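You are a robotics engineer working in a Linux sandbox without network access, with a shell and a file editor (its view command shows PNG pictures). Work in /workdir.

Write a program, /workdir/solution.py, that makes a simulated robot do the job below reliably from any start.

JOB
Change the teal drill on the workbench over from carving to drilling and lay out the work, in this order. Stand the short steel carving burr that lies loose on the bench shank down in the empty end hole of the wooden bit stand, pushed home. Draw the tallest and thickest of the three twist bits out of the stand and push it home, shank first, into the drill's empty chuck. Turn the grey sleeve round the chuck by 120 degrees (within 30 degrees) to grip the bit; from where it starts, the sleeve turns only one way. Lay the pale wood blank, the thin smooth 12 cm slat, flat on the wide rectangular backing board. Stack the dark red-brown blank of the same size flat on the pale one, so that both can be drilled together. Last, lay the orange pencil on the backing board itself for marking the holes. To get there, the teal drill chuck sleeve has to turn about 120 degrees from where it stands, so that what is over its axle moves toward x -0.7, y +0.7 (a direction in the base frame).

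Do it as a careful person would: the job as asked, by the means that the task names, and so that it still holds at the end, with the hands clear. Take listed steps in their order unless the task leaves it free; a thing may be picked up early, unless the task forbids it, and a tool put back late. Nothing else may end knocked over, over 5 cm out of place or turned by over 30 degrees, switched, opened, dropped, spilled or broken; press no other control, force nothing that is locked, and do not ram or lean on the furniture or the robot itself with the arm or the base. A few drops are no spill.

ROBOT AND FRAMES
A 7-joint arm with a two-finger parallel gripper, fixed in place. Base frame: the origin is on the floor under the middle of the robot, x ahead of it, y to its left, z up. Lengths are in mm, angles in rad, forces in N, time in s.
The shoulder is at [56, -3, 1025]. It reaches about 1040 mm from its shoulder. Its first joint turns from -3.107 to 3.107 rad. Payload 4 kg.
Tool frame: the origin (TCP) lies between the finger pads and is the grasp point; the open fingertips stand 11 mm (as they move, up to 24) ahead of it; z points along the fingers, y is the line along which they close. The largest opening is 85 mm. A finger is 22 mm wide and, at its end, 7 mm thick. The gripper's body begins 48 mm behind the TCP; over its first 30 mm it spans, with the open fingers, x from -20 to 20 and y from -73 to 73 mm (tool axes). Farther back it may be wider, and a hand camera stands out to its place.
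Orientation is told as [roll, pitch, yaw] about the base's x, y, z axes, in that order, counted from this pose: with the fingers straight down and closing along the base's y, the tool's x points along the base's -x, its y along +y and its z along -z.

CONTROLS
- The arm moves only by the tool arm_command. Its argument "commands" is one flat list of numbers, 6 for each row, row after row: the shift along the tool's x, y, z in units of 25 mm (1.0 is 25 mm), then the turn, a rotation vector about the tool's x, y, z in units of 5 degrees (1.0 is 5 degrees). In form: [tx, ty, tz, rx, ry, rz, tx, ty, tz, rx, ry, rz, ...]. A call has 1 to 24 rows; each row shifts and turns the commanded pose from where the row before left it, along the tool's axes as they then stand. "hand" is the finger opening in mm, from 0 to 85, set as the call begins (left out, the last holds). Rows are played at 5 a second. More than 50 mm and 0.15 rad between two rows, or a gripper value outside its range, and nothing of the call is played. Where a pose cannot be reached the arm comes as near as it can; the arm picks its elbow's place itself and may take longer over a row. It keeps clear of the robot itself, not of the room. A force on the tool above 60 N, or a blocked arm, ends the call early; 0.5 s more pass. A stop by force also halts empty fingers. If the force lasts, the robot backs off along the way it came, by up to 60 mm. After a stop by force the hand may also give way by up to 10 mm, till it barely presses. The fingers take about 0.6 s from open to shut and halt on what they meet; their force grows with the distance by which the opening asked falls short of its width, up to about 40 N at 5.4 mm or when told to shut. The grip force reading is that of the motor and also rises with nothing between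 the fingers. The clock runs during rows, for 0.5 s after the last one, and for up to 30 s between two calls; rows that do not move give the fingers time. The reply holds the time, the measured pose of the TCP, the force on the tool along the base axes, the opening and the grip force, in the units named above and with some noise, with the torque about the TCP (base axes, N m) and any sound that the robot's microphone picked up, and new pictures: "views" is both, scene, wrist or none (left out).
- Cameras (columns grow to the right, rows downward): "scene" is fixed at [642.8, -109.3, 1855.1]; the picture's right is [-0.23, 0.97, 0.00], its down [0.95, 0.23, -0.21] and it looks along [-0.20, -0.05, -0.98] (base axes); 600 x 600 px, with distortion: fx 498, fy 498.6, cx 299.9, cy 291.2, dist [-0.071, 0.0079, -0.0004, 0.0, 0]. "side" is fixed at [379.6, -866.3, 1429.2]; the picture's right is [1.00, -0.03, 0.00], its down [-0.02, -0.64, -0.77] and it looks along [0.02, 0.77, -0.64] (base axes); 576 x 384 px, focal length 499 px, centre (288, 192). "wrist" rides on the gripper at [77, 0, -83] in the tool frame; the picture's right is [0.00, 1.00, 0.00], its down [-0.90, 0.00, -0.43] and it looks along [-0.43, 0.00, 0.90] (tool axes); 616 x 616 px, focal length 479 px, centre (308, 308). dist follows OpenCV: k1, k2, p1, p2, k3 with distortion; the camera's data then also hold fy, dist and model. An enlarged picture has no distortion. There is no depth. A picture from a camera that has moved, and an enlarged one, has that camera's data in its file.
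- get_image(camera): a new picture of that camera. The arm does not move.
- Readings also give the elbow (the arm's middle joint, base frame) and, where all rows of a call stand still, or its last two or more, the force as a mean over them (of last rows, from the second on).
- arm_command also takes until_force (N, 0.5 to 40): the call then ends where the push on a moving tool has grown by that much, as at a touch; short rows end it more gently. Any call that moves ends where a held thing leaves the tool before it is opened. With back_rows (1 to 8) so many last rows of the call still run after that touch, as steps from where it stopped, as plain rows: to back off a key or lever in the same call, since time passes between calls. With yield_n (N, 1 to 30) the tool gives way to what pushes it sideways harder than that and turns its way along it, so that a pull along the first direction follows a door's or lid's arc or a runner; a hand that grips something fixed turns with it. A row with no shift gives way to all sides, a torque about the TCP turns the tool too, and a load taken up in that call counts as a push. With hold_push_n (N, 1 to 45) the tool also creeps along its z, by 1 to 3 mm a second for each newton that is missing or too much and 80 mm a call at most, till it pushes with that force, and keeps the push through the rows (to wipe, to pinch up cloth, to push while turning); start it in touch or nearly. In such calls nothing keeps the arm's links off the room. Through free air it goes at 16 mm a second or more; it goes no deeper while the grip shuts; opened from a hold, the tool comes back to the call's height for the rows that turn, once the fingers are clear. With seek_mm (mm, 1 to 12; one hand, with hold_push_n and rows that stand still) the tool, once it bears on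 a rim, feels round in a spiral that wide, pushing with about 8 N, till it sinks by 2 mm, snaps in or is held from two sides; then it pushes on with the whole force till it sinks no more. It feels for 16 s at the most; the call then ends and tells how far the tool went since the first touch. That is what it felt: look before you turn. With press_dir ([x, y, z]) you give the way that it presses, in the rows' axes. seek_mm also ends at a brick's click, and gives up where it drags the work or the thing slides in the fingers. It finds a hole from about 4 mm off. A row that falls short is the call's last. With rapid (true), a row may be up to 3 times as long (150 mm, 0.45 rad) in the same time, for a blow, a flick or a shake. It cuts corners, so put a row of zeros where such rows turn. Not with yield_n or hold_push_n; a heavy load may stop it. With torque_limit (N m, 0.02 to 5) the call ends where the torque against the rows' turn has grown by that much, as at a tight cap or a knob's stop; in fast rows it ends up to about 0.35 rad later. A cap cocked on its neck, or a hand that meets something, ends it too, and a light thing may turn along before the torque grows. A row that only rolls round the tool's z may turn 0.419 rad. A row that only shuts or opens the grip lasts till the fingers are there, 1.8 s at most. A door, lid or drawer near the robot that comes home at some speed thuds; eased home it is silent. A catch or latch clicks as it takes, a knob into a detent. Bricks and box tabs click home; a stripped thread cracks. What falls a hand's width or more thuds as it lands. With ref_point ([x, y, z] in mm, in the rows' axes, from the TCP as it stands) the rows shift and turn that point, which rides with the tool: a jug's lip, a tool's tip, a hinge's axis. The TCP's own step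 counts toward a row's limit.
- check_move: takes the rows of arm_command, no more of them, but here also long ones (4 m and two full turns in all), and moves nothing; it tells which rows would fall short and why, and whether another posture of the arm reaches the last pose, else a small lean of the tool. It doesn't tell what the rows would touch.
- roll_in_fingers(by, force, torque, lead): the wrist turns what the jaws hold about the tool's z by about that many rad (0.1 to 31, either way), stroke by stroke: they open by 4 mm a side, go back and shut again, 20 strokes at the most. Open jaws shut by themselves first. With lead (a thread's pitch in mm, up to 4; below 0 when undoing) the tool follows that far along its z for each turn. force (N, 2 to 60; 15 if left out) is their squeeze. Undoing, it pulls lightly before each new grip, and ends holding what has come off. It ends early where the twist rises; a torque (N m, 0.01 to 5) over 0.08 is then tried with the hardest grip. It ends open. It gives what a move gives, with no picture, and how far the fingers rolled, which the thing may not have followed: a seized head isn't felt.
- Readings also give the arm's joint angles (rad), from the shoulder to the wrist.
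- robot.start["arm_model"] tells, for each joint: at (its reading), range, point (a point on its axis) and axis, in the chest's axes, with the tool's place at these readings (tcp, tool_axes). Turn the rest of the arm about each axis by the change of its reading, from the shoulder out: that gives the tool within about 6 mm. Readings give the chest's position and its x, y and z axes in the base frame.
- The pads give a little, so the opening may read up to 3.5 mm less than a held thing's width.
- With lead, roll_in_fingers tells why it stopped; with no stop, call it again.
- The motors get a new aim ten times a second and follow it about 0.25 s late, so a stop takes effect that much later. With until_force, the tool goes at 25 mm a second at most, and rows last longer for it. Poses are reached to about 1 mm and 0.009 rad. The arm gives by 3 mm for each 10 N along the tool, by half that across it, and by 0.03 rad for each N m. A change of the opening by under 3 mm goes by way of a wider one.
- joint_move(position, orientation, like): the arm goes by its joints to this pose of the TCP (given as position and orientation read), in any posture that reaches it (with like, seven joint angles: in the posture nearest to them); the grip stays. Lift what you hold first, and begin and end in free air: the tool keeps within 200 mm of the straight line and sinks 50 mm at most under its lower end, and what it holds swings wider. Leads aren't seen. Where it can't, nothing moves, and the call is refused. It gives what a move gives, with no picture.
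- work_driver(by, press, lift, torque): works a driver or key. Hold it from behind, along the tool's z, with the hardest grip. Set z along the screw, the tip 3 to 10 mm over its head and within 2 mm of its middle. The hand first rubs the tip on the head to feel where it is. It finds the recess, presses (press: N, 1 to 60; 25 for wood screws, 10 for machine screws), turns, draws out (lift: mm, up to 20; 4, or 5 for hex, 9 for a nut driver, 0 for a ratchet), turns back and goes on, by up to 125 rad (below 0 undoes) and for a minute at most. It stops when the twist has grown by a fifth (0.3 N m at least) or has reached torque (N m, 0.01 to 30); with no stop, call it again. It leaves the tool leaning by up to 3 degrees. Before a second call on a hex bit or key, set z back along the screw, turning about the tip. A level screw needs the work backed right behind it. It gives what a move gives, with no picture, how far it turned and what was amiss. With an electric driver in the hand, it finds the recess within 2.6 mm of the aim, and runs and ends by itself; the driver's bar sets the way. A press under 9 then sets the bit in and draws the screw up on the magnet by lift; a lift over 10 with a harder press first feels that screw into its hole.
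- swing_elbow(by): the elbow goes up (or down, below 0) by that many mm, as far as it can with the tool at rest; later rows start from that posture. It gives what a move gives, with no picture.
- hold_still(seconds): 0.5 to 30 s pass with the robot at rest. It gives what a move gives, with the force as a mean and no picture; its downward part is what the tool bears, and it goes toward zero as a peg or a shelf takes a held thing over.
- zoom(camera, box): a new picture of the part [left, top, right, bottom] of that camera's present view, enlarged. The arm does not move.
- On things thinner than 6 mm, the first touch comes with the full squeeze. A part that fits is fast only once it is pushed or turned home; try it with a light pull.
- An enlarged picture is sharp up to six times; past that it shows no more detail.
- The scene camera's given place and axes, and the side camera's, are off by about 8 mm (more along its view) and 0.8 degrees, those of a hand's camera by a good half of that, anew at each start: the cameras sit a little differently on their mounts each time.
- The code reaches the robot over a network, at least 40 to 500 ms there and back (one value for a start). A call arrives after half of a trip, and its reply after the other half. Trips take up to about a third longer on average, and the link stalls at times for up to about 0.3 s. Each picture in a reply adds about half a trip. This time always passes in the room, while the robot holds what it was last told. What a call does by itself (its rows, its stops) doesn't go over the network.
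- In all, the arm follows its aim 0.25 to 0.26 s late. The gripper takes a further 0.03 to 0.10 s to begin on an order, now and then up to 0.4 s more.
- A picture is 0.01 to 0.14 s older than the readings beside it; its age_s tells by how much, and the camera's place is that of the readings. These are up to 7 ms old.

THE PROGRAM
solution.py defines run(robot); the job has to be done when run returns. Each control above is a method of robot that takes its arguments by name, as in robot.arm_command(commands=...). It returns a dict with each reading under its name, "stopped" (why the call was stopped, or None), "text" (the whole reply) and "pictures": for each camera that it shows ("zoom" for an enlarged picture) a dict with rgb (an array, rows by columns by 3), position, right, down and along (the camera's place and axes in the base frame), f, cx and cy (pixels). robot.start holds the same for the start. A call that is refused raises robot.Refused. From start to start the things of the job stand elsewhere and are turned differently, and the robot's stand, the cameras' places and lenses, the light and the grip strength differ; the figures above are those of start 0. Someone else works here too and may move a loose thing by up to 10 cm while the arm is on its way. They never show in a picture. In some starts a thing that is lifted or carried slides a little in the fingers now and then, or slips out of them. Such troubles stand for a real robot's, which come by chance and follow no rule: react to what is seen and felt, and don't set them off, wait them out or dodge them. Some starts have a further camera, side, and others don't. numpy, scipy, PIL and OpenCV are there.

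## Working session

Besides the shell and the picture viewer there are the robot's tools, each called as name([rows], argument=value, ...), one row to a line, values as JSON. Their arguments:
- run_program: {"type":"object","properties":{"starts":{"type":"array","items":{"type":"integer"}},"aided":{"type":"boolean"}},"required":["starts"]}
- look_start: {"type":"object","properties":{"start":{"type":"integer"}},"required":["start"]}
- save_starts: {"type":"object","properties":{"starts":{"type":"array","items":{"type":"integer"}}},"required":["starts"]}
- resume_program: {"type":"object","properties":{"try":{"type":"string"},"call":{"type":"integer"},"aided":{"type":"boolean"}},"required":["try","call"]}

Start 0 reads:
time_s: 0.0
position: [361.5, 104.4, 1156.4]
orientation: [0.0, 0.0, 0.0]
contact_force: [-0.2, 0.7, 0.0]
wrist_torque: [0.0, 0.01, -0.02]
width: 85.1
gripper_force: 0.0
joint angles: [-0.894, 0.286, -1.597, 1.466, 0.288, 1.679, 2.468]
elbow: [120.7, -94.6, 1428.9]
chest position: [0.1, 0.2, 1024.8]
chest axes: [[1.0, 0.0, 0.0], [0.0, 1.0, 0.0], [0.0, 0.0, 1.0]]
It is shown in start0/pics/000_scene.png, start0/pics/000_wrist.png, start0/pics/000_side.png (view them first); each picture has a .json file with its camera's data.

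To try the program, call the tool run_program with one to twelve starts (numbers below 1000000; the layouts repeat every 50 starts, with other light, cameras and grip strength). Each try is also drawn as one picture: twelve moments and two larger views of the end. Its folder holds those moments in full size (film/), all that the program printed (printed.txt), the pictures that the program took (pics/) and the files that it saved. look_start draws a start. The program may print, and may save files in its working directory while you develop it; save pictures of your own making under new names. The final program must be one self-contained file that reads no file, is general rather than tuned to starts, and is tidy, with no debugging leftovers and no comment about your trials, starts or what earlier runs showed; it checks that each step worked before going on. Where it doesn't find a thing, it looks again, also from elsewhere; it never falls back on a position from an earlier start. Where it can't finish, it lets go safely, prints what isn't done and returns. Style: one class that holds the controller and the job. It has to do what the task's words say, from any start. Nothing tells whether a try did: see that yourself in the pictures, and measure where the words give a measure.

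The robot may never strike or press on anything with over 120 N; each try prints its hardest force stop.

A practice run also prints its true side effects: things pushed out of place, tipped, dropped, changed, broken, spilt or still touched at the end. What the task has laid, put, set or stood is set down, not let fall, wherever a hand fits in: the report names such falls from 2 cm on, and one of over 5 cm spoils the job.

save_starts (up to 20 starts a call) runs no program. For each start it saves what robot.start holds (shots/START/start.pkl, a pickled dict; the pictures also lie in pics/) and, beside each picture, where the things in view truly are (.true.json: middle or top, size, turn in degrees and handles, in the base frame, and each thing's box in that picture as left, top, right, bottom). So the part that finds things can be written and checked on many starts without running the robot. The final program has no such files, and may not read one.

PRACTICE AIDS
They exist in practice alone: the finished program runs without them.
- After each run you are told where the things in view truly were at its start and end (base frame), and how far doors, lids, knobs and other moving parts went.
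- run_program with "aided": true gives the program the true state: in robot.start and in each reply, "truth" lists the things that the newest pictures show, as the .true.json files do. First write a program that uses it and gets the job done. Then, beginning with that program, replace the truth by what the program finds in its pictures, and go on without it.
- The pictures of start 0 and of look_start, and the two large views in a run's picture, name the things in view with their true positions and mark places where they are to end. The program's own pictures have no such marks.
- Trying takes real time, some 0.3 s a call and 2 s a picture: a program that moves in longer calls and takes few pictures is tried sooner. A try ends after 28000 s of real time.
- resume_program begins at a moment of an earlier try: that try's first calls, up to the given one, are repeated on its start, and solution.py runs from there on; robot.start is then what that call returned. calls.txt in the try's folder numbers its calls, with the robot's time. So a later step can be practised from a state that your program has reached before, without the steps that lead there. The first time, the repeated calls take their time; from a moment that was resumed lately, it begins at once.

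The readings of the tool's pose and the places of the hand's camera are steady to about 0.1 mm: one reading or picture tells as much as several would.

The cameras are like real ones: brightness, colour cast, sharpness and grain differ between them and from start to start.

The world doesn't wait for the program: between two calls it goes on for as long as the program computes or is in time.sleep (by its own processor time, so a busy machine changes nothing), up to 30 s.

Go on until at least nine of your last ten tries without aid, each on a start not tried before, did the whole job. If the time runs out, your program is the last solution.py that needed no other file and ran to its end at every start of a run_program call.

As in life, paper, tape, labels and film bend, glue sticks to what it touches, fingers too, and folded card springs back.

```bash
cd /workdir; ls -laR . | head -50; cat start0/pics/*.json; nproc; free -g; python3 -V
```

```text
.:
total 16
drwxr-xr-x  4 agent agent 4096 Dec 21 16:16 .
drwxr-xr-x 22 root  root  4096 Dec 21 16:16 ..
drwxr-xr-x  2 agent agent 4096 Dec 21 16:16 pics
drwxr-xr-x  3 agent agent 4096 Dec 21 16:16 start0

./pics:
total 8
drwxr-xr-x 2 agent agent 4096 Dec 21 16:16 .
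drwxr-xr-x 4 agent agent 4096 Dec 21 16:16 ..

./start0:
total 12
drwxr-xr-x 3 agent agent 4096 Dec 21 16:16 .
drwxr-xr-x 4 agent agent 4096 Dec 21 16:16 ..
drwxr-xr-x 2 agent agent 4096 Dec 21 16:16 pics

./start0/pics:
total 1376
drwxr-xr-x 2 agent agent   4096 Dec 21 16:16 .
drwxr-xr-x 3 agent agent   4096 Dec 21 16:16 ..
-rw-r--r-- 1 agent agent    272 Jan  1  1970 000_scene.json
-rw-r--r-- 1 agent agent 525814 Jan  1  1970 000_scene.png
-rw-r--r-- 1 agent agent    192 Jan  1  1970 000_side.json
-rw-r--r-- 1 agent agent 368877 Jan  1  1970 000_side.png
-rw-r--r-- 1 agent agent    190 Jan  1  1970 000_wrist.json
-rw-r--r-- 1 agent agent 486033 Jan  1  1970 000_wrist.png
{"position": [642.8, -109.3, 1855.1], "right": [-0.2322, 0.9727, 0.0], "down": [0.9514, 0.2271, -0.2077], "along": [-0.2021, -0.0482, -0.9782], "f": 498.0, "cx": 299.9, "cy": 291.2, "fy": 498.6, "dist": [-0.071, 0.0079, -0.0004, 0.0, 0], "model": "radial", "age_s": 0.025}{"position": [379.6, -866.3, 1429.2], "right": [0.9995, -0.0312, 0.0], "down": [-0.02, -0.639, -0.7689], "along": [0.024, 0.7686, -0.6393], "f": 498.6, "cx": 288.0, "cy": 192.0, "age_s": 0.04}{"position": [284.4, 104.3, 1240.8], "right": [0.001, 1.0, 0.0004], "down": [0.9027, -0.0012, 0.4303], "along": [0.4303, -0.0, -0.9027], "f": 479.4, "cx": 308.0, "cy": 308.0, "age_s": 0.028}2
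               total        used        free      shared  buff/cache   available
Mem:               3           0           3           0           0           3
Swap:              0           0           0
Python 3.13.15
```

View /workdir/start0/pics/000_scene.png

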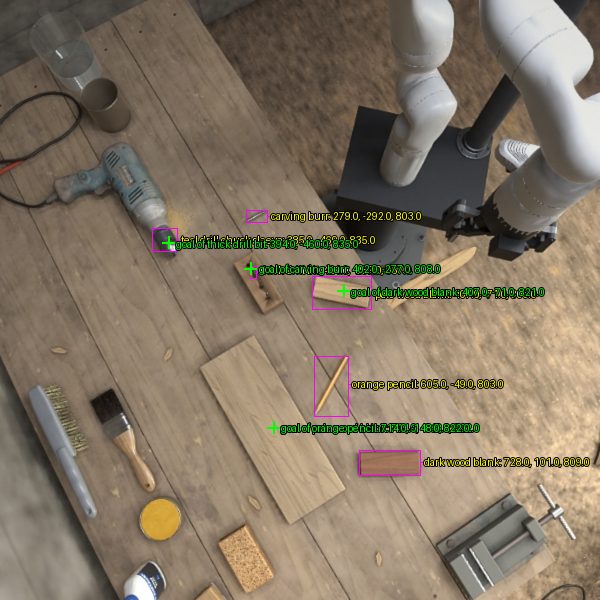

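View /workdir/start0/pics/000_wrist.png

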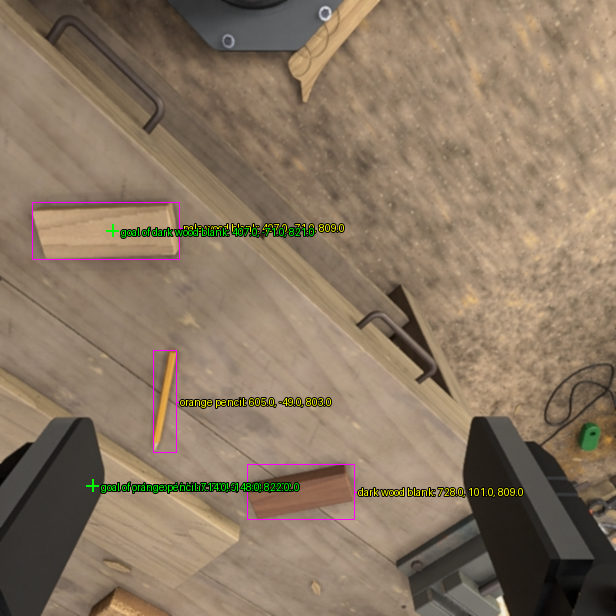

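View /workdir/start0/pics/000_side.png

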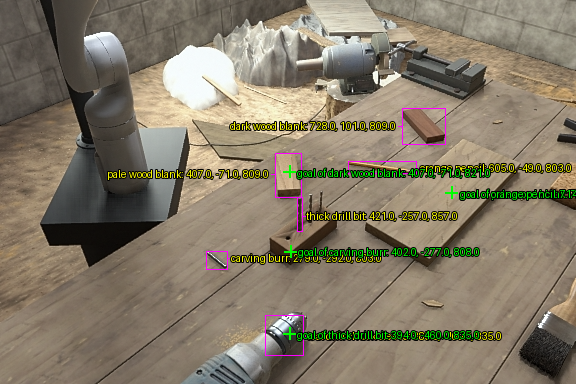

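save_starts(starts=[0,1,2,3,4,5,6,7,8,9,10,11,12,13,14,15,16,17,18,19])

```text
shots/0: start.pkl, pics/000_scene.true.json, pics/000_wrist.true.json, pics/000_side.true.json
shots/1: start.pkl, pics/000_scene.true.json, pics/000_wrist.true.json, pics/000_side.true.json
shots/2: start.pkl, pics/000_scene.true.json, pics/000_wrist.true.json, pics/000_side.true.json
shots/3: start.pkl, pics/000_scene.true.json, pics/000_wrist.true.json, pics/000_side.true.json
shots/4: start.pkl, pics/000_scene.true.json, pics/000_wrist.true.json, pics/000_side.true.json
shots/5: start.pkl, pics/000_scene.true.json, pics/000_wrist.true.json, pics/000_side.true.json
shots/6: start.pkl, pics/000_scene.true.json, pics/000_wrist.true.json, pics/000_side.true.json
shots/7: start.pkl, pics/000_scene.true.json, pics/000_wrist.true.json, pics/000_side.true.json
shots/8: start.pkl, pics/000_scene.true.json, pics/000_wrist.true.json, pics/000_side.true.json
shots/9: start.pkl, pics/000_scene.true.json, pics/000_wrist.true.json, pics/000_side.true.json
shots/10: start.pkl, pics/000_scene.true.json, pics/000_wrist.true.json, pics/000_side.true.json
shots/11: start.pkl, pics/000_scene.true.json, pics/000_wrist.true.json, pics/000_side.true.json
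shots/12: start.pkl, pics/000_scene.true.json, pics/000_wrist.true.json, pics/000_side.true.json
shots/13: start.pkl, pics/000_scene.true.json, pics/000_wrist.true.json, pics/000_side.true.json
shots/14: start.pkl, pics/000_scene.true.json, pics/000_wrist.true.json, pics/000_side.true.json
shots/15: start.pkl, pics/000_scene.true.json, pics/000_wrist.true.json, pics/000_side.true.json
shots/16: start.pkl, pics/000_scene.true.json, pics/000_wrist.true.json, pics/000_side.true.json
shots/17: start.pkl, pics/000_scene.true.json, pics/000_wrist.true.json, pics/000_side.true.json
shots/18: start.pkl, pics/000_scene.true.json, pics/000_wrist.true.json, pics/000_side.true.json
shots/19: start.pkl, pics/000_scene.true.json, pics/000_wrist.true.json, pics/000_side.true.json
```

```bash
cd /workdir; ls -R shots | head -40; python3 -c "
import cv2, numpy, scipy, PIL; print(cv2.__version__, numpy.__version__, scipy.__version__, PIL.__version__)"; pip list 2>/dev/null
```

```text
shots:
0
1
10
11
12
13
14
15
16
17
18
19
2
3
4
5
6
7
8
9

shots/0:
pics
start.pkl

shots/0/pics:
000_scene.json
000_scene.png
000_scene.true.json
000_side.json
000_side.png
000_side.true.json
000_wrist.json
000_wrist.png
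000_wrist.true.json

shots/1:
pics
start.pkl
4.12.0 2.3.5 1.16.1 12.3.0
```

```bash
cd /workdir; cat shots/0/pics/000_scene.true.json; echo; python3 -c "
import pickle
d=pickle.load(open('shots/0/start.pkl','rb'))
for k,v in d.items():
    if k=='pictures':
        for c,p in v.items(): print(c,{a:(b if a!='rgb' else b.shape) for a,b in p.items()})
    else: print(k,repr(v))
"
```

```text
{"time_s": 0.0, "things": [{"name": "carving burr", "centre": [279.0, -292.0, 803.0], "size": [6.0, 6.0, 52.0], "yaw": 73.0, "tilt": 90, "foot_top_z": [800.0, 806.0], "box": [246, 210, 267, 222]}, {"name": "fourth stand hole", "top": [402.0, -277.0, 808.0], "size": [9.0, 9.0], "yaw": -45.0}, {"name": "thick drill bit", "centre": [421.0, -257.0, 857.0], "size": [6.0, 6.0, 98.0], "yaw": -135.0, "tilt": 0, "foot_top_z": [808.0, 906.0], "box": [250, 266, 256, 278]}, {"name": "teal drill chuck mouth", "top": [394.0, -460.0, 835.0], "size": [8.0, 8.0], "yaw": 134.0}, {"name": "teal drill chuck sleeve", "centre": [385.0, -469.0, 835.0], "handles": [[386.0, -468.0, 835.0]], "moves": "turns", "axis": [-0.71, -0.71, 0.0], "pivot": [386.0, -468.0, 835.0], "now": 0.0, "shut_open": [0.0, 240.0], "box": [152, 228, 177, 251]}, {"name": "pale wood blank", "centre": [407.0, -71.0, 809.0], "size": [120.0, 45.0, 18.0], "yaw": 92.0, "tilt": 0, "foot_top_z": [800.0, 818.0], "box": [312, 276, 371, 309]}, {"name": "backing board", "top": [714.0, -148.0, 822.0], "size": [120.0, 340.0], "yaw": -45.0}, {"name": "dark wood blank", "centre": [728.0, 101.0, 809.0], "size": [120.0, 45.0, 18.0], "yaw": 105.0, "tilt": 0, "foot_top_z": [800.0, 818.0], "box": [359, 450, 420, 475]}, {"name": "orange pencil", "centre": [605.0, -49.0, 803.0], "size": [140.0, 8.0, 7.0], "yaw": -16.0, "tilt": 0, "foot_top_z": [800.0, 807.0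], "box": [314, 356, 348, 416]}]}
stopped None
text 'time_s: 0.0\nposition: [361.5, 104.4, 1156.4]\norientation: [0.0, 0.0, 0.0]\ncontact_force: [-0.2, 0.7, 0.0]\nwrist_torque: [0.0, 0.01, -0.02]\nwidth: 85.1\ngripper_force: 0.0\njoint angles: [-0.894, 0.286, -1.597, 1.466, 0.288, 1.679, 2.468]\nelbow: [120.7, -94.6, 1428.9]\nchest position: [0.1, 0.2, 1024.8]\nchest axes: [[1.0, 0.0, 0.0], [0.0, 1.0, 0.0], [0.0, 0.0, 1.0]]'
time_s 0.0
position [361.5, 104.4, 1156.4]
orientation [0.0, 0.0, 0.0]
contact_force [-0.2, 0.7, 0.0]
wrist_torque [0.0, 0.01, -0.02]
width 85.1
gripper_force 0.0
joint angles [-0.894, 0.286, -1.597, 1.466, 0.288, 1.679, 2.468]
elbow [120.7, -94.6, 1428.9]
chest position [0.1, 0.2, 1024.8]
chest axes [[1.0, 0.0, 0.0], [0.0, 1.0, 0.0], [0.0, 0.0, 1.0]]
scene {'position': array([ 642.8, -109.3, 1855.1]), 'right': array([-0.2322,  0.9727,  0.    ]), 'down': array([ 0.9514,  0.2271, -0.2077]), 'along': array([-0.2021, -0.0482, -0.9782]), 'f': 498.0, 'cx': 299.9, 'cy': 291.2, 'fy': 498.6, 'dist': array([-0.071 ,  0.0079, -0.0004,  0.    ,  0.    ]), 'model': 'radial', 'age_s': 0.025, 'rgb': (600, 600, 3)}
wrist {'position': array([ 284.4,  104.3, 1240.8]), 'right': array([1.e-03, 1.e+00, 4.e-04]), 'down': array([ 0.9027, -0.0012,  0.4303]), 'along': array([ 0.4303, -0.    , -0.9027]), 'f': 479.4, 'cx': 308.0, 'cy': 308.0, 'age_s': 0.028, 'rgb': (616, 616, 3)}
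side {'position': array([ 379.6, -866.3, 1429.2]), 'right': array([ 0.9995, -0.0312,  0.    ]), 'down': array([-0.02  , -0.639 , -0.7689]), 'along': array([ 0.024 ,  0.7686, -0.6393]), 'f': 498.6, 'cx': 288.0, 'cy': 192.0, 'age_s': 0.04, 'rgb': (384, 576, 3)}
arm_model {'at': [-0.89396, 0.28606, -1.59785, 1.4659, 0.28746, 1.67901, 2.46842], 'range': [[-3.05433, 3.05433], [-2.19911, 2.19911], [-3.05433, 3.05433], [0.03491, 2.53073], [-3.05433, 3.05433], [-2.04204, 2.04204], [-3.05433, 3.05433]], 'point': [[60.0, 0.0, -128.4], [55.8, -3.4, 0.0], [88.0, -53.6, 201.8], [121.2, -95.3, 405.5], [279.3, 38.6, 429.8], [361.5, 104.3, 441.2], [361.4, 104.5, 273.8]], 'axis': [[0.0, 0.0, 1.0], [0.7796, 0.6263, 0.0], [-0.1767, 0.22, -0.9594], [-0.6217, 0.7307, 0.282], [-0.7774, -0.6197, -0.108], [-0.6233, 0.7819, 0.0002], [0.0001, -0.0001, 1.0]], 'slides': [False, False, False, False, False, False, False], 'tcp': [361.4, 104.5, 131.7], 'tool_axes': [[-1.0, 0.0001, 0.0001], [0.0001, 1.0, 0.0001], [-0.0001, 0.0001, -1.0]]}
```

save_starts(starts=[20,21,22,23,24,25,26,27,28,29,30,31,32,33,34,35,36,37,38,39])

```text
shots/20: start.pkl, pics/000_scene.true.json, pics/000_wrist.true.json, pics/000_side.true.json
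shots/21: start.pkl, pics/000_scene.true.json, pics/000_wrist.true.json, pics/000_side.true.json
shots/22: start.pkl, pics/000_scene.true.json, pics/000_wrist.true.json, pics/000_side.true.json
shots/23: start.pkl, pics/000_scene.true.json, pics/000_wrist.true.json, pics/000_side.true.json
shots/24: start.pkl, pics/000_scene.true.json, pics/000_wrist.true.json, pics/000_side.true.json
shots/25: start.pkl, pics/000_scene.true.json, pics/000_wrist.true.json, pics/000_side.true.json
shots/26: start.pkl, pics/000_scene.true.json, pics/000_wrist.true.json, pics/000_side.true.json
shots/27: start.pkl, pics/000_scene.true.json, pics/000_wrist.true.json, pics/000_side.true.json
shots/28: start.pkl, pics/000_scene.true.json, pics/000_wrist.true.json, pics/000_side.true.json
shots/29: start.pkl, pics/000_scene.true.json, pics/000_wrist.true.json, pics/000_side.true.json
shots/30: start.pkl, pics/000_scene.true.json, pics/000_wrist.true.json, pics/000_side.true.json
shots/31: start.pkl, pics/000_scene.true.json, pics/000_wrist.true.json, pics/000_side.true.json
shots/32: start.pkl, pics/000_scene.true.json, pics/000_wrist.true.json, pics/000_side.true.json
shots/33: start.pkl, pics/000_scene.true.json, pics/000_wrist.true.json, pics/000_side.true.json
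shots/34: start.pkl, pics/000_scene.true.json, pics/000_wrist.true.json, pics/000_side.true.json
shots/35: start.pkl, pics/000_scene.true.json, pics/000_wrist.true.json, pics/000_side.true.json
shots/36: start.pkl, pics/000_scene.true.json, pics/000_wrist.true.json, pics/000_side.true.json
shots/37: start.pkl, pics/000_scene.true.json, pics/000_wrist.true.json, pics/000_side.true.json
shots/38: start.pkl, pics/000_scene.true.json, pics/000_wrist.true.json, pics/000_side.true.json
shots/39: start.pkl, pics/000_scene.true.json, pics/000_wrist.true.json, pics/000_side.true.json
```

```bash
mkdir -p /workdir/dev /tmp/v; cd /workdir; cat > dev/mont.py <<'E'
import pickle,sys,numpy as np,cv2
def mont(ims,n):
    h=max(i.shape[0] for i in ims); w=max(i.shape[1] for i in ims)
    R=(len(ims)+n-1)//n
    o=np.zeros((R*h,n*w,3),np.uint8)
    for k,i in enumerate(ims): o[k//n*h:k//n*h+i.shape[0],k%n*w:k%n*w+i.shape[1]]=i
    return o
if __name__=='__main__':
    cam=sys.argv[1]; ims=[]
    for s in sys.argv[3:]:
        d=pickle.load(open(f'shots/{s}/start.pkl','rb'))
        if cam not in d['pictures']: continue
        im=d['pictures'][cam]['rgb'][:,:,::-1].copy()
        cv2.putText(im,s,(5,25),0,0.8,(0,255,0),2); ims.append(im)
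    cv2.imwrite(sys.argv[2],mont(ims,3))
E
python3 dev/mont.py scene /tmp/v/a.png 0 1 2 3 4 5;python3 dev/mont.py scene /tmp/v/b.png 6 7 8 9 10 11
python3 - <<'E'
import json,pickle,numpy as np
for s in range(40):
    T={}
    for c in ['scene','wrist','side']:
        try:
            for t in json.load(open(f'shots/{s}/pics/000_{c}.true.json'))['things']: T[t['name']]=t
        except Exception as e: pass
    d=pickle.load(open(f'shots/{s}/start.pkl','rb'))
    print(s,list(d['pictures']),d['position'],d['chest position'],d['pictures']['scene']['position'],d['pictures']['scene']['f'],d['pictures']['wrist']['f'],d['pictures']['wrist']['rgb'].shape, 'dist' in d['pictures']['wrist'])
    if s<8:
      for n,t in T.items():
        print('    ',n,t.get('centre',t.get('top')),t.get('size'),t.get('yaw'),t.get('axis',''),t.get('now',''),t.get('shut_open',''))
E
```

```text
0 ['scene', 'wrist', 'side'] [361.5, 104.4, 1156.4] [0.1, 0.2, 1024.8] [ 642.8 -109.3 1855.1] 498.0 479.4 (616, 616, 3) False
     carving burr [279.0, -292.0, 803.0] [6.0, 6.0, 52.0] 73.0   
     fourth stand hole [402.0, -277.0, 808.0] [9.0, 9.0] -45.0   
     thick drill bit [421.0, -257.0, 857.0] [6.0, 6.0, 98.0] -135.0   
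     teal drill chuck mouth [394.0, -460.0, 835.0] [8.0, 8.0] 134.0   
     teal drill chuck sleeve [385.0, -469.0, 835.0] None None [-0.71, -0.71, 0.0] 0.0 [0.0, 240.0]
     pale wood blank [407.0, -71.0, 809.0] [120.0, 45.0, 18.0] 92.0   
     backing board [714.0, -148.0, 822.0] [120.0, 340.0] -45.0   
     dark wood blank [728.0, 101.0, 809.0] [120.0, 45.0, 18.0] 105.0   
     orange pencil [605.0, -49.0, 803.0] [140.0, 8.0, 7.0] -16.0   
1 ['scene', 'wrist', 'side'] [430.2, -294.7, 1100.9] [-0.0, -0.1, 1024.8] [ 753.5  -47.6 1793.5] 510.5 479.4 (616, 616, 3) False
     carving burr [279.0, -292.0, 803.0] [6.0, 6.0, 52.0] 73.0   
     fourth stand hole [402.0, -277.0, 808.0] [9.0, 9.0] -45.0   
     thick drill bit [422.0, -257.0, 857.0] [6.0, 6.0, 98.0] -135.0   
     teal drill chuck mouth [394.0, -459.0, 835.0] [8.0, 8.0] 134.0   
     teal drill chuck sleeve [385.0, -468.0, 835.0] None None [-0.71, -0.71, 0.0] 0.0 [0.0, 240.0]
     pale wood blank [314.0, -138.0, 809.0] [120.0, 45.0, 18.0] -13.0   
     backing board [714.0, -148.0, 811.0] [360.0, 130.0, 22.0] -135.0   
     dark wood blank [628.0, -44.0, 809.0] [120.0, 45.0, 18.0] 56.0   
     orange pencil [443.0, 53.0, 803.0] [140.0, 8.0, 7.0] 41.0   
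     medium drill bit [441.0, -237.0, 852.0] [5.0, 5.0, 88.0] -135.0   
     thin drill bit [461.0, -218.0, 847.0] [4.0, 4.0, 78.0] -135.0   
     wooden bit stand [431.0, -247.0, 817.0] [125.0, 50.0, 34.0] -135.0   
     teal drill chuck [393.0, -461.0, 835.0] None None [0.71, 0.71, 0.0] 0.0 [0.0, 360.0]
     wood paring [622.0, -396.0, 802.0] [35.0, 12.0, 4.0] -15.0   
     teal drill [342.0, -620.0, 827.0] [237.0, 231.0, 71.0] 45.0   
2 ['scene', 'wrist', 'side'] [323.5, -282.3, 1132.2] [-0.1, 0.0, 1024.8] [ 174.8 -733.2 1858.4] 455.7 479.4 (616, 616, 3) False
     carving burr [40.0, -404.0, 803.0] [6.0, 6.0, 52.0] 28.0   
     fourth stand hole [138.0, -480.0, 808.0] [9.0, 9.0] -90.0   
     thick drill bit [166.0, -480.0, 857.0] [6.0, 6.0, 98.0] 180.0   
     teal drill chuck mouth [4.0, -604.0, 835.0] [8.0, 8.0] 89.0   
     teal drill chuck sleeve [-9.0, -604.0, 835.0] None None [-1.0, 0.0, 0.0] 0.0 [0.0, 240.0]
     pale wood blank [444.0, -308.0, 809.0] [120.0, 45.0, 18.0] -166.0   
     backing board [450.0, -610.0, 822.0] [120.0, 340.0] -90.0   
     dark wood blank [646.0, -410.0, 809.0] [120.0, 45.0, 18.0] 168.0   
     orange pencil [755.0, -494.0, 803.0] [140.0, 8.0, 7.0] 14.0   
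     thin drill bit [222.0, -480.0, 847.0] [4.0, 4.0, 78.0] 180.0   
     medium drill bit [194.0, -480.0, 852.0] [5.0, 5.0, 88.0] 180.0   
     wooden bit stand [180.0, -480.0, 817.0] [125.0, 50.0, 34.0] 180.0   
3 ['scene', 'wrist', 'side'] [-22.9, -375.5, 1145.9] [-0.1, 0.1, 1024.5] [ 241.6 -612.3 1847.8] 578.2 479.4 (616, 616, 3) False
     carving burr [40.0, -454.0, 803.0] [6.0, 6.0, 52.0] 28.0   
     fourth stand hole [138.0, -530.0, 808.0] [9.0, 9.0] -90.0   
     thick drill bit [166.0, -530.0, 857.0] [6.0, 6.0, 98.0] 180.0   
     teal drill chuck mouth [4.0, -654.0, 835.0] [8.0, 8.0] 89.0   
     teal drill chuck sleeve [-9.0, -654.0, 835.0] None None [-1.0, 0.0, 0.0] 0.0 [0.0, 240.0]
     pale wood blank [275.0, -422.0, 809.0] [120.0, 45.0, 18.0] 49.0   
     backing board [450.0, -660.0, 822.0] [120.0, 340.0] -90.0   
     dark wood blank [422.0, -454.0, 809.0] [120.0, 45.0, 18.0] 151.0   
     orange pencil [531.0, -473.0, 803.0] [140.0, 8.0, 7.0] 96.0   
     medium drill bit [194.0, -530.0, 852.0] [5.0, 5.0, 88.0] 180.0   
     thin drill bit [222.0, -530.0, 847.0] [4.0, 4.0, 78.0] 180.0   
     wooden bit stand [180.0, -530.0, 817.0] [125.0, 50.0, 34.0] 180.0   
     teal drill chuck [1.0, -654.0, 835.0] None None [1.0, 0.0, 0.0] 0.0 [0.0, 360.0]
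4 ['scene', 'wrist', 'side'] [204.8, 315.6, 1133.6] [0.2, 0.2, 1024.6] [ 368.2  569.8 1834.9] 547.4 479.4 (616, 616, 3) False
     carving burr [660.0, 404.0, 803.0] [6.0, 6.0, 52.0] -152.0   
     fourth stand hole [562.0, 480.0, 808.0] [9.0, 9.0] 90.0   
     thick drill bit [534.0, 480.0, 857.0] [6.0, 6.0, 98.0] 0.0   
     teal drill chuck mouth [696.0, 604.0, 835.0] [8.0, 8.0] -91.0   
     teal drill chuck sleeve [709.0, 604.0, 835.0] None None [1.0, 0.0, 0.0] 0.0 [0.0, 240.0]
     pale wood blank [311.0, 436.0, 809.0] [120.0, 45.0, 18.0] -37.0   
     backing board [250.0, 610.0, 811.0] [360.0, 130.0, 22.0] 0.0   
     dark wood blank [87.0, 448.0, 809.0] [120.0, 45.0, 18.0] 86.0   
     orange pencil [19.0, 585.0, 803.0] [140.0, 8.0, 7.0] -73.0   
     thin drill bit [478.0, 480.0, 847.0] [4.0, 4.0, 78.0] 0.0   
     medium drill bit [506.0, 480.0, 852.0] [5.0, 5.0, 88.0] 0.0   
5 ['scene', 'wrist', 'side'] [168.8, -336.0, 1107.2] [-0.1, 0.0, 1024.8] [ 490.3 -518.7 1844.7] 533.5 479.4 (616, 616, 3) False
     carving burr [90.0, -404.0, 803.0] [6.0, 6.0, 52.0] 28.0   
     fourth stand hole [188.0, -480.0, 808.0] [9.0, 9.0] -90.0   
     thick drill bit [216.0, -480.0, 857.0] [6.0, 6.0, 98.0] 180.0   
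     teal drill chuck mouth [54.0, -604.0, 835.0] [8.0, 8.0] 89.0   
     teal drill chuck sleeve [41.0, -604.0, 835.0] None None [-1.0, 0.0, 0.0] 0.0 [0.0, 240.0]
     pale wood blank [428.0, -436.0, 809.0] [120.0, 45.0, 18.0] -41.0   
     backing board [500.0, -610.0, 822.0] [120.0, 340.0] -90.0   
     dark wood blank [675.0, -371.0, 809.0] [120.0, 45.0, 18.0] -108.0   
     orange pencil [561.0, -409.0, 803.0] [140.0, 8.0, 7.0] -122.0   
     medium drill bit [244.0, -480.0, 852.0] [5.0, 5.0, 88.0] -180.0   
     thin drill bit [272.0, -480.0, 847.0] [4.0, 4.0, 78.0] 180.0   
     wooden bit stand [230.0, -480.0, 817.0] [125.0, 50.0, 34.0] 180.0   
     teal drill chuck [51.0, -604.0, 835.0] None None [1.0, 0.0, 0.0] 0.0 [0.0, 360.0]
6 ['scene', 'wrist', 'side'] [276.9, -254.8, 1127.9] [0.1, 0.1, 1024.9] [ 391.4 -468.7 1909.8] 559.1 479.4 (616, 616, 3) False
     carving burr [90.0, -354.0, 803.0] [6.0, 6.0, 52.0] 28.0   
     fourth stand hole [188.0, -430.0, 808.0] [9.0, 9.0] -90.0   
     thick drill bit [216.0, -430.0, 857.0] [6.0, 6.0, 98.0] 180.0   
     teal drill chuck mouth [54.0, -554.0, 835.0] [8.0, 8.0] 89.0   
     teal drill chuck sleeve [41.0, -554.0, 835.0] None None [-1.0, 0.0, 0.0] 0.0 [0.0, 240.0]
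     pale wood blank [324.0, -264.0, 809.0] [120.0, 45.0, 18.0] -73.0   
     backing board [500.0, -560.0, 822.0] [120.0, 340.0] -90.0   
     dark wood blank [465.0, -303.0, 809.0] [120.0, 45.0, 18.0] 97.0   
     orange pencil [795.0, -408.0, 803.0] [140.0, 8.0, 7.0] -63.0   
     medium drill bit [244.0, -430.0, 852.0] [5.0, 5.0, 88.0] -180.0   
     thin drill bit [272.0, -430.0, 847.0] [4.0, 4.0, 78.0] 180.0   
     wooden bit stand [230.0, -430.0, 817.0] [125.0, 50.0, 34.0] 180.0   
7 ['scene', 'wrist', 'side'] [400.3, -231.7, 1110.3] [0.2, -0.1, 1024.9] [ 439.9 -296.5 1917.8] 522.5 479.4 (616, 616, 3) False
     carving burr [90.0, -354.0, 803.0] [6.0, 6.0, 52.0] 28.0   
     fourth stand hole [188.0, -430.0, 808.0] [9.0, 9.0] -90.0   
     thick drill bit [216.0, -430.0, 857.0] [6.0, 6.0, 98.0] 180.0   
     teal drill chuck mouth [54.0, -554.0, 835.0] [8.0, 8.0] 89.0   
     teal drill chuck sleeve [41.0, -554.0, 835.0] None None [-1.0, 0.0, 0.0] 0.0 [0.0, 240.0]
     pale wood blank [200.0, -516.0, 809.0] [120.0, 45.0, 18.0] 23.0   
     backing board [500.0, -560.0, 822.0] [120.0, 340.0] -90.0   
     dark wood blank [663.0, -412.0, 809.0] [120.0, 45.0, 18.0] -49.0   
     orange pencil [803.0, -384.0, 803.0] [140.0, 8.0, 7.0] 48.0   
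     thin drill bit [272.0, -430.0, 847.0] [4.0, 4.0, 78.0] 180.0   
     medium drill bit [244.0, -430.0, 852.0] [5.0, 5.0, 88.0] -180.0   
     wooden bit stand [230.0, -430.0, 817.0] [125.0, 50.0, 34.0] 180.0   
8 ['scene', 'wrist', 'side'] [86.1, -366.3, 1136.3] [-0.1, 0.1, 1024.7] [ 553.8 -672.  1818.5] 517.1 479.4 (616, 616, 3) False
9 ['scene', 'wrist', 'side'] [234.6, -395.6, 1091.3] [0.1, -0.2, 1024.8] [ 383.4 -558.5 1859.5] 502.0 479.4 (616, 616, 3) False
10 ['scene', 'wrist', 'side'] [-28.3, -375.4, 1086.1] [0.0, -0.0, 1025.0] [ 292.4 -289.8 1865.8] 491.2 479.4 (616, 616, 3) False
11 ['scene', 'wrist', 'side'] [442.4, -209.1, 1089.7] [-0.0, 0.0, 1024.8] [ 287.1 -216.6 1821.1] 500.8 479.4 (616, 616, 3) False
12 ['scene', 'wrist', 'side'] [402.0, -223.2, 1104.6] [-0.1, -0.1, 1024.8] [ 230.1 -354.8 1869.7] 506.8 479.4 (616, 616, 3) False
13 ['scene', 'wrist', 'side'] [-75.1, -368.5, 1148.1] [0.2, -0.1, 1024.8] [ 425.3 -476.9 1868.7] 478.9 479.4 (616, 616, 3) False
14 ['scene', 'wrist', 'side'] [252.8, -384.3, 1067.5] [-0.0, 0.1, 1024.9] [ 348.2 -537.5 1870.1] 505.2 479.4 (616, 616, 3) False
15 ['scene', 'wrist', 'side'] [394.0, -143.8, 1131.6] [0.0, -0.1, 1024.8] [ 460.4 -615.8 1801.4] 489.9 479.4 (616, 616, 3) False
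16 ['scene', 'wrist', 'side'] [55.4, -372.0, 1074.1] [0.2, -0.1, 1024.8] [ 414.7 -656.  1808.8] 486.1 479.4 (616, 616, 3) False
17 ['scene', 'wrist', 'side'] [188.0, -326.0, 1138.5] [-0.0, 0.1, 1024.8] [ 284.4 -733.9 1860. ] 518.2 479.4 (616, 616, 3) False
18 ['scene', 'wrist', 'side'] [170.4, -335.3, 1127.4] [-0.0, -0.1, 1024.8] [ -13.  -522.9 1790.2] 512.6 479.4 (616, 616, 3) False
19 ['scene', 'wrist', 'side'] [177.7, -331.6, 1132.3] [0.2, -0.1, 1024.7] [ 216.5 -614.6 1846.8] 533.1 479.4 (616, 616, 3) False
20 ['scene', 'wrist', 'side'] [375.1, -266.4, 1135.5] [0.0, 0.0, 1024.6] [ 537.  -547.8 2168.6] 656.1 479.4 (616, 616, 3) False
21 ['scene', 'wrist', 'side'] [248.2, -282.9, 1150.6] [-0.1, 0.1, 1024.8] [ 484.5 -492.7 1793.5] 602.8 479.4 (616, 616, 3) False
22 ['scene', 'wrist', 'side'] [240.8, -369.7, 1050.4] [-0.1, 0.0, 1024.8] [ 335.5 -572.4 1843.6] 556.4 479.4 (616, 616, 3) False
23 ['scene', 'wrist', 'side'] [42.3, -374.0, 1071.1] [0.1, -0.1, 1024.8] [ 402.9 -180.8 1821. ] 494.1 479.4 (616, 616, 3) False
24 ['scene', 'wrist', 'side'] [29.0, -374.9, 1131.0] [0.1, -0.1, 1025.0] [ 323.6 -558.6 1863.2] 586.4 479.4 (616, 616, 3) False
25 ['scene', 'wrist', 'side'] [296.6, -351.6, 1094.6] [0.1, -0.1, 1024.8] [ 481.  -702.3 1782.4] 487.3 479.4 (616, 616, 3) False
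26 ['scene', 'wrist', 'side'] [280.5, -364.4, 1089.2] [-0.0, 0.1, 1024.8] [  -4.2 -509.7 1787.1] 548.0 479.4 (616, 616, 3) False
27 ['scene', 'wrist', 'side'] [228.3, -399.1, 1065.2] [-0.2, -0.1, 1024.7] [ 168.2 -700.5 1791.7] 514.7 479.4 (616, 616, 3) False
28 ['scene', 'wrist', 'side'] [193.6, -322.8, 1131.4] [-0.1, -0.2, 1024.8] [ 464.2 -491.9 2187.5] 677.5 479.4 (616, 616, 3) False
29 ['scene', 'wrist', 'side'] [227.6, -299.7, 1105.4] [-0.1, 0.1, 1024.8] [ 585.7 -178.2 1841. ] 481.6 479.4 (616, 616, 3) False
30 ['scene', 'wrist', 'side'] [-46.5, -373.2, 1070.1] [-0.0, -0.1, 1024.7] [ 270.6 -686.4 1862. ] 504.1 479.4 (616, 616, 3) False
31 ['scene', 'wrist', 'side'] [-81.7, -367.2, 1118.6] [-0.0, -0.0, 1024.8] [ 246.4 -276.9 1879.8] 561.8 479.4 (616, 616, 3) False
32 ['scene', 'wrist', 'side'] [453.2, -77.0, 1058.3] [0.0, -0.1, 1024.8] [ 649.4 -224.  1851.9] 595.2 479.4 (616, 616, 3) False
33 ['scene', 'wrist', 'side'] [432.7, -328.5, 1066.7] [-0.0, 0.1, 1024.7] [ 858.9 -142.  1795.1] 509.7 479.4 (616, 616, 3) False
34 ['scene', 'wrist', 'side'] [167.9, -336.8, 1132.0] [-0.2, -0.1, 1024.9] [ 677.3 -214.2 1872.2] 531.5 479.4 (616, 616, 3) False
35 ['scene', 'wrist', 'side'] [101.0, -362.4, 1144.2] [0.1, 0.2, 1024.8] [ 615.2 -369.2 1839.7] 546.6 479.4 (616, 616, 3) False
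36 ['scene', 'wrist', 'side'] [202.8, 412.7, 1060.3] [-0.0, 0.2, 1024.8] [ 651.6  259.6 1885. ] 484.4 479.4 (616, 616, 3) False
37 ['scene', 'wrist', 'side'] [249.9, -281.2, 1148.2] [-0.2, 0.0, 1024.8] [ 128.9 -316.8 1879. ] 502.8 479.4 (616, 616, 3) False
38 ['scene', 'wrist', 'side'] [350.8, -335.6, 1077.5] [-0.1, 0.1, 1024.8] [ 555.5 -675.6 1831.1] 515.5 479.4 (616, 616, 3) False
39 ['scene', 'wrist', 'side'] [484.4, 78.1, 1078.4] [0.0, -0.2, 1024.9] [ 420.8  603.5 1794.7] 527.6 479.4 (616, 616, 3) False
```

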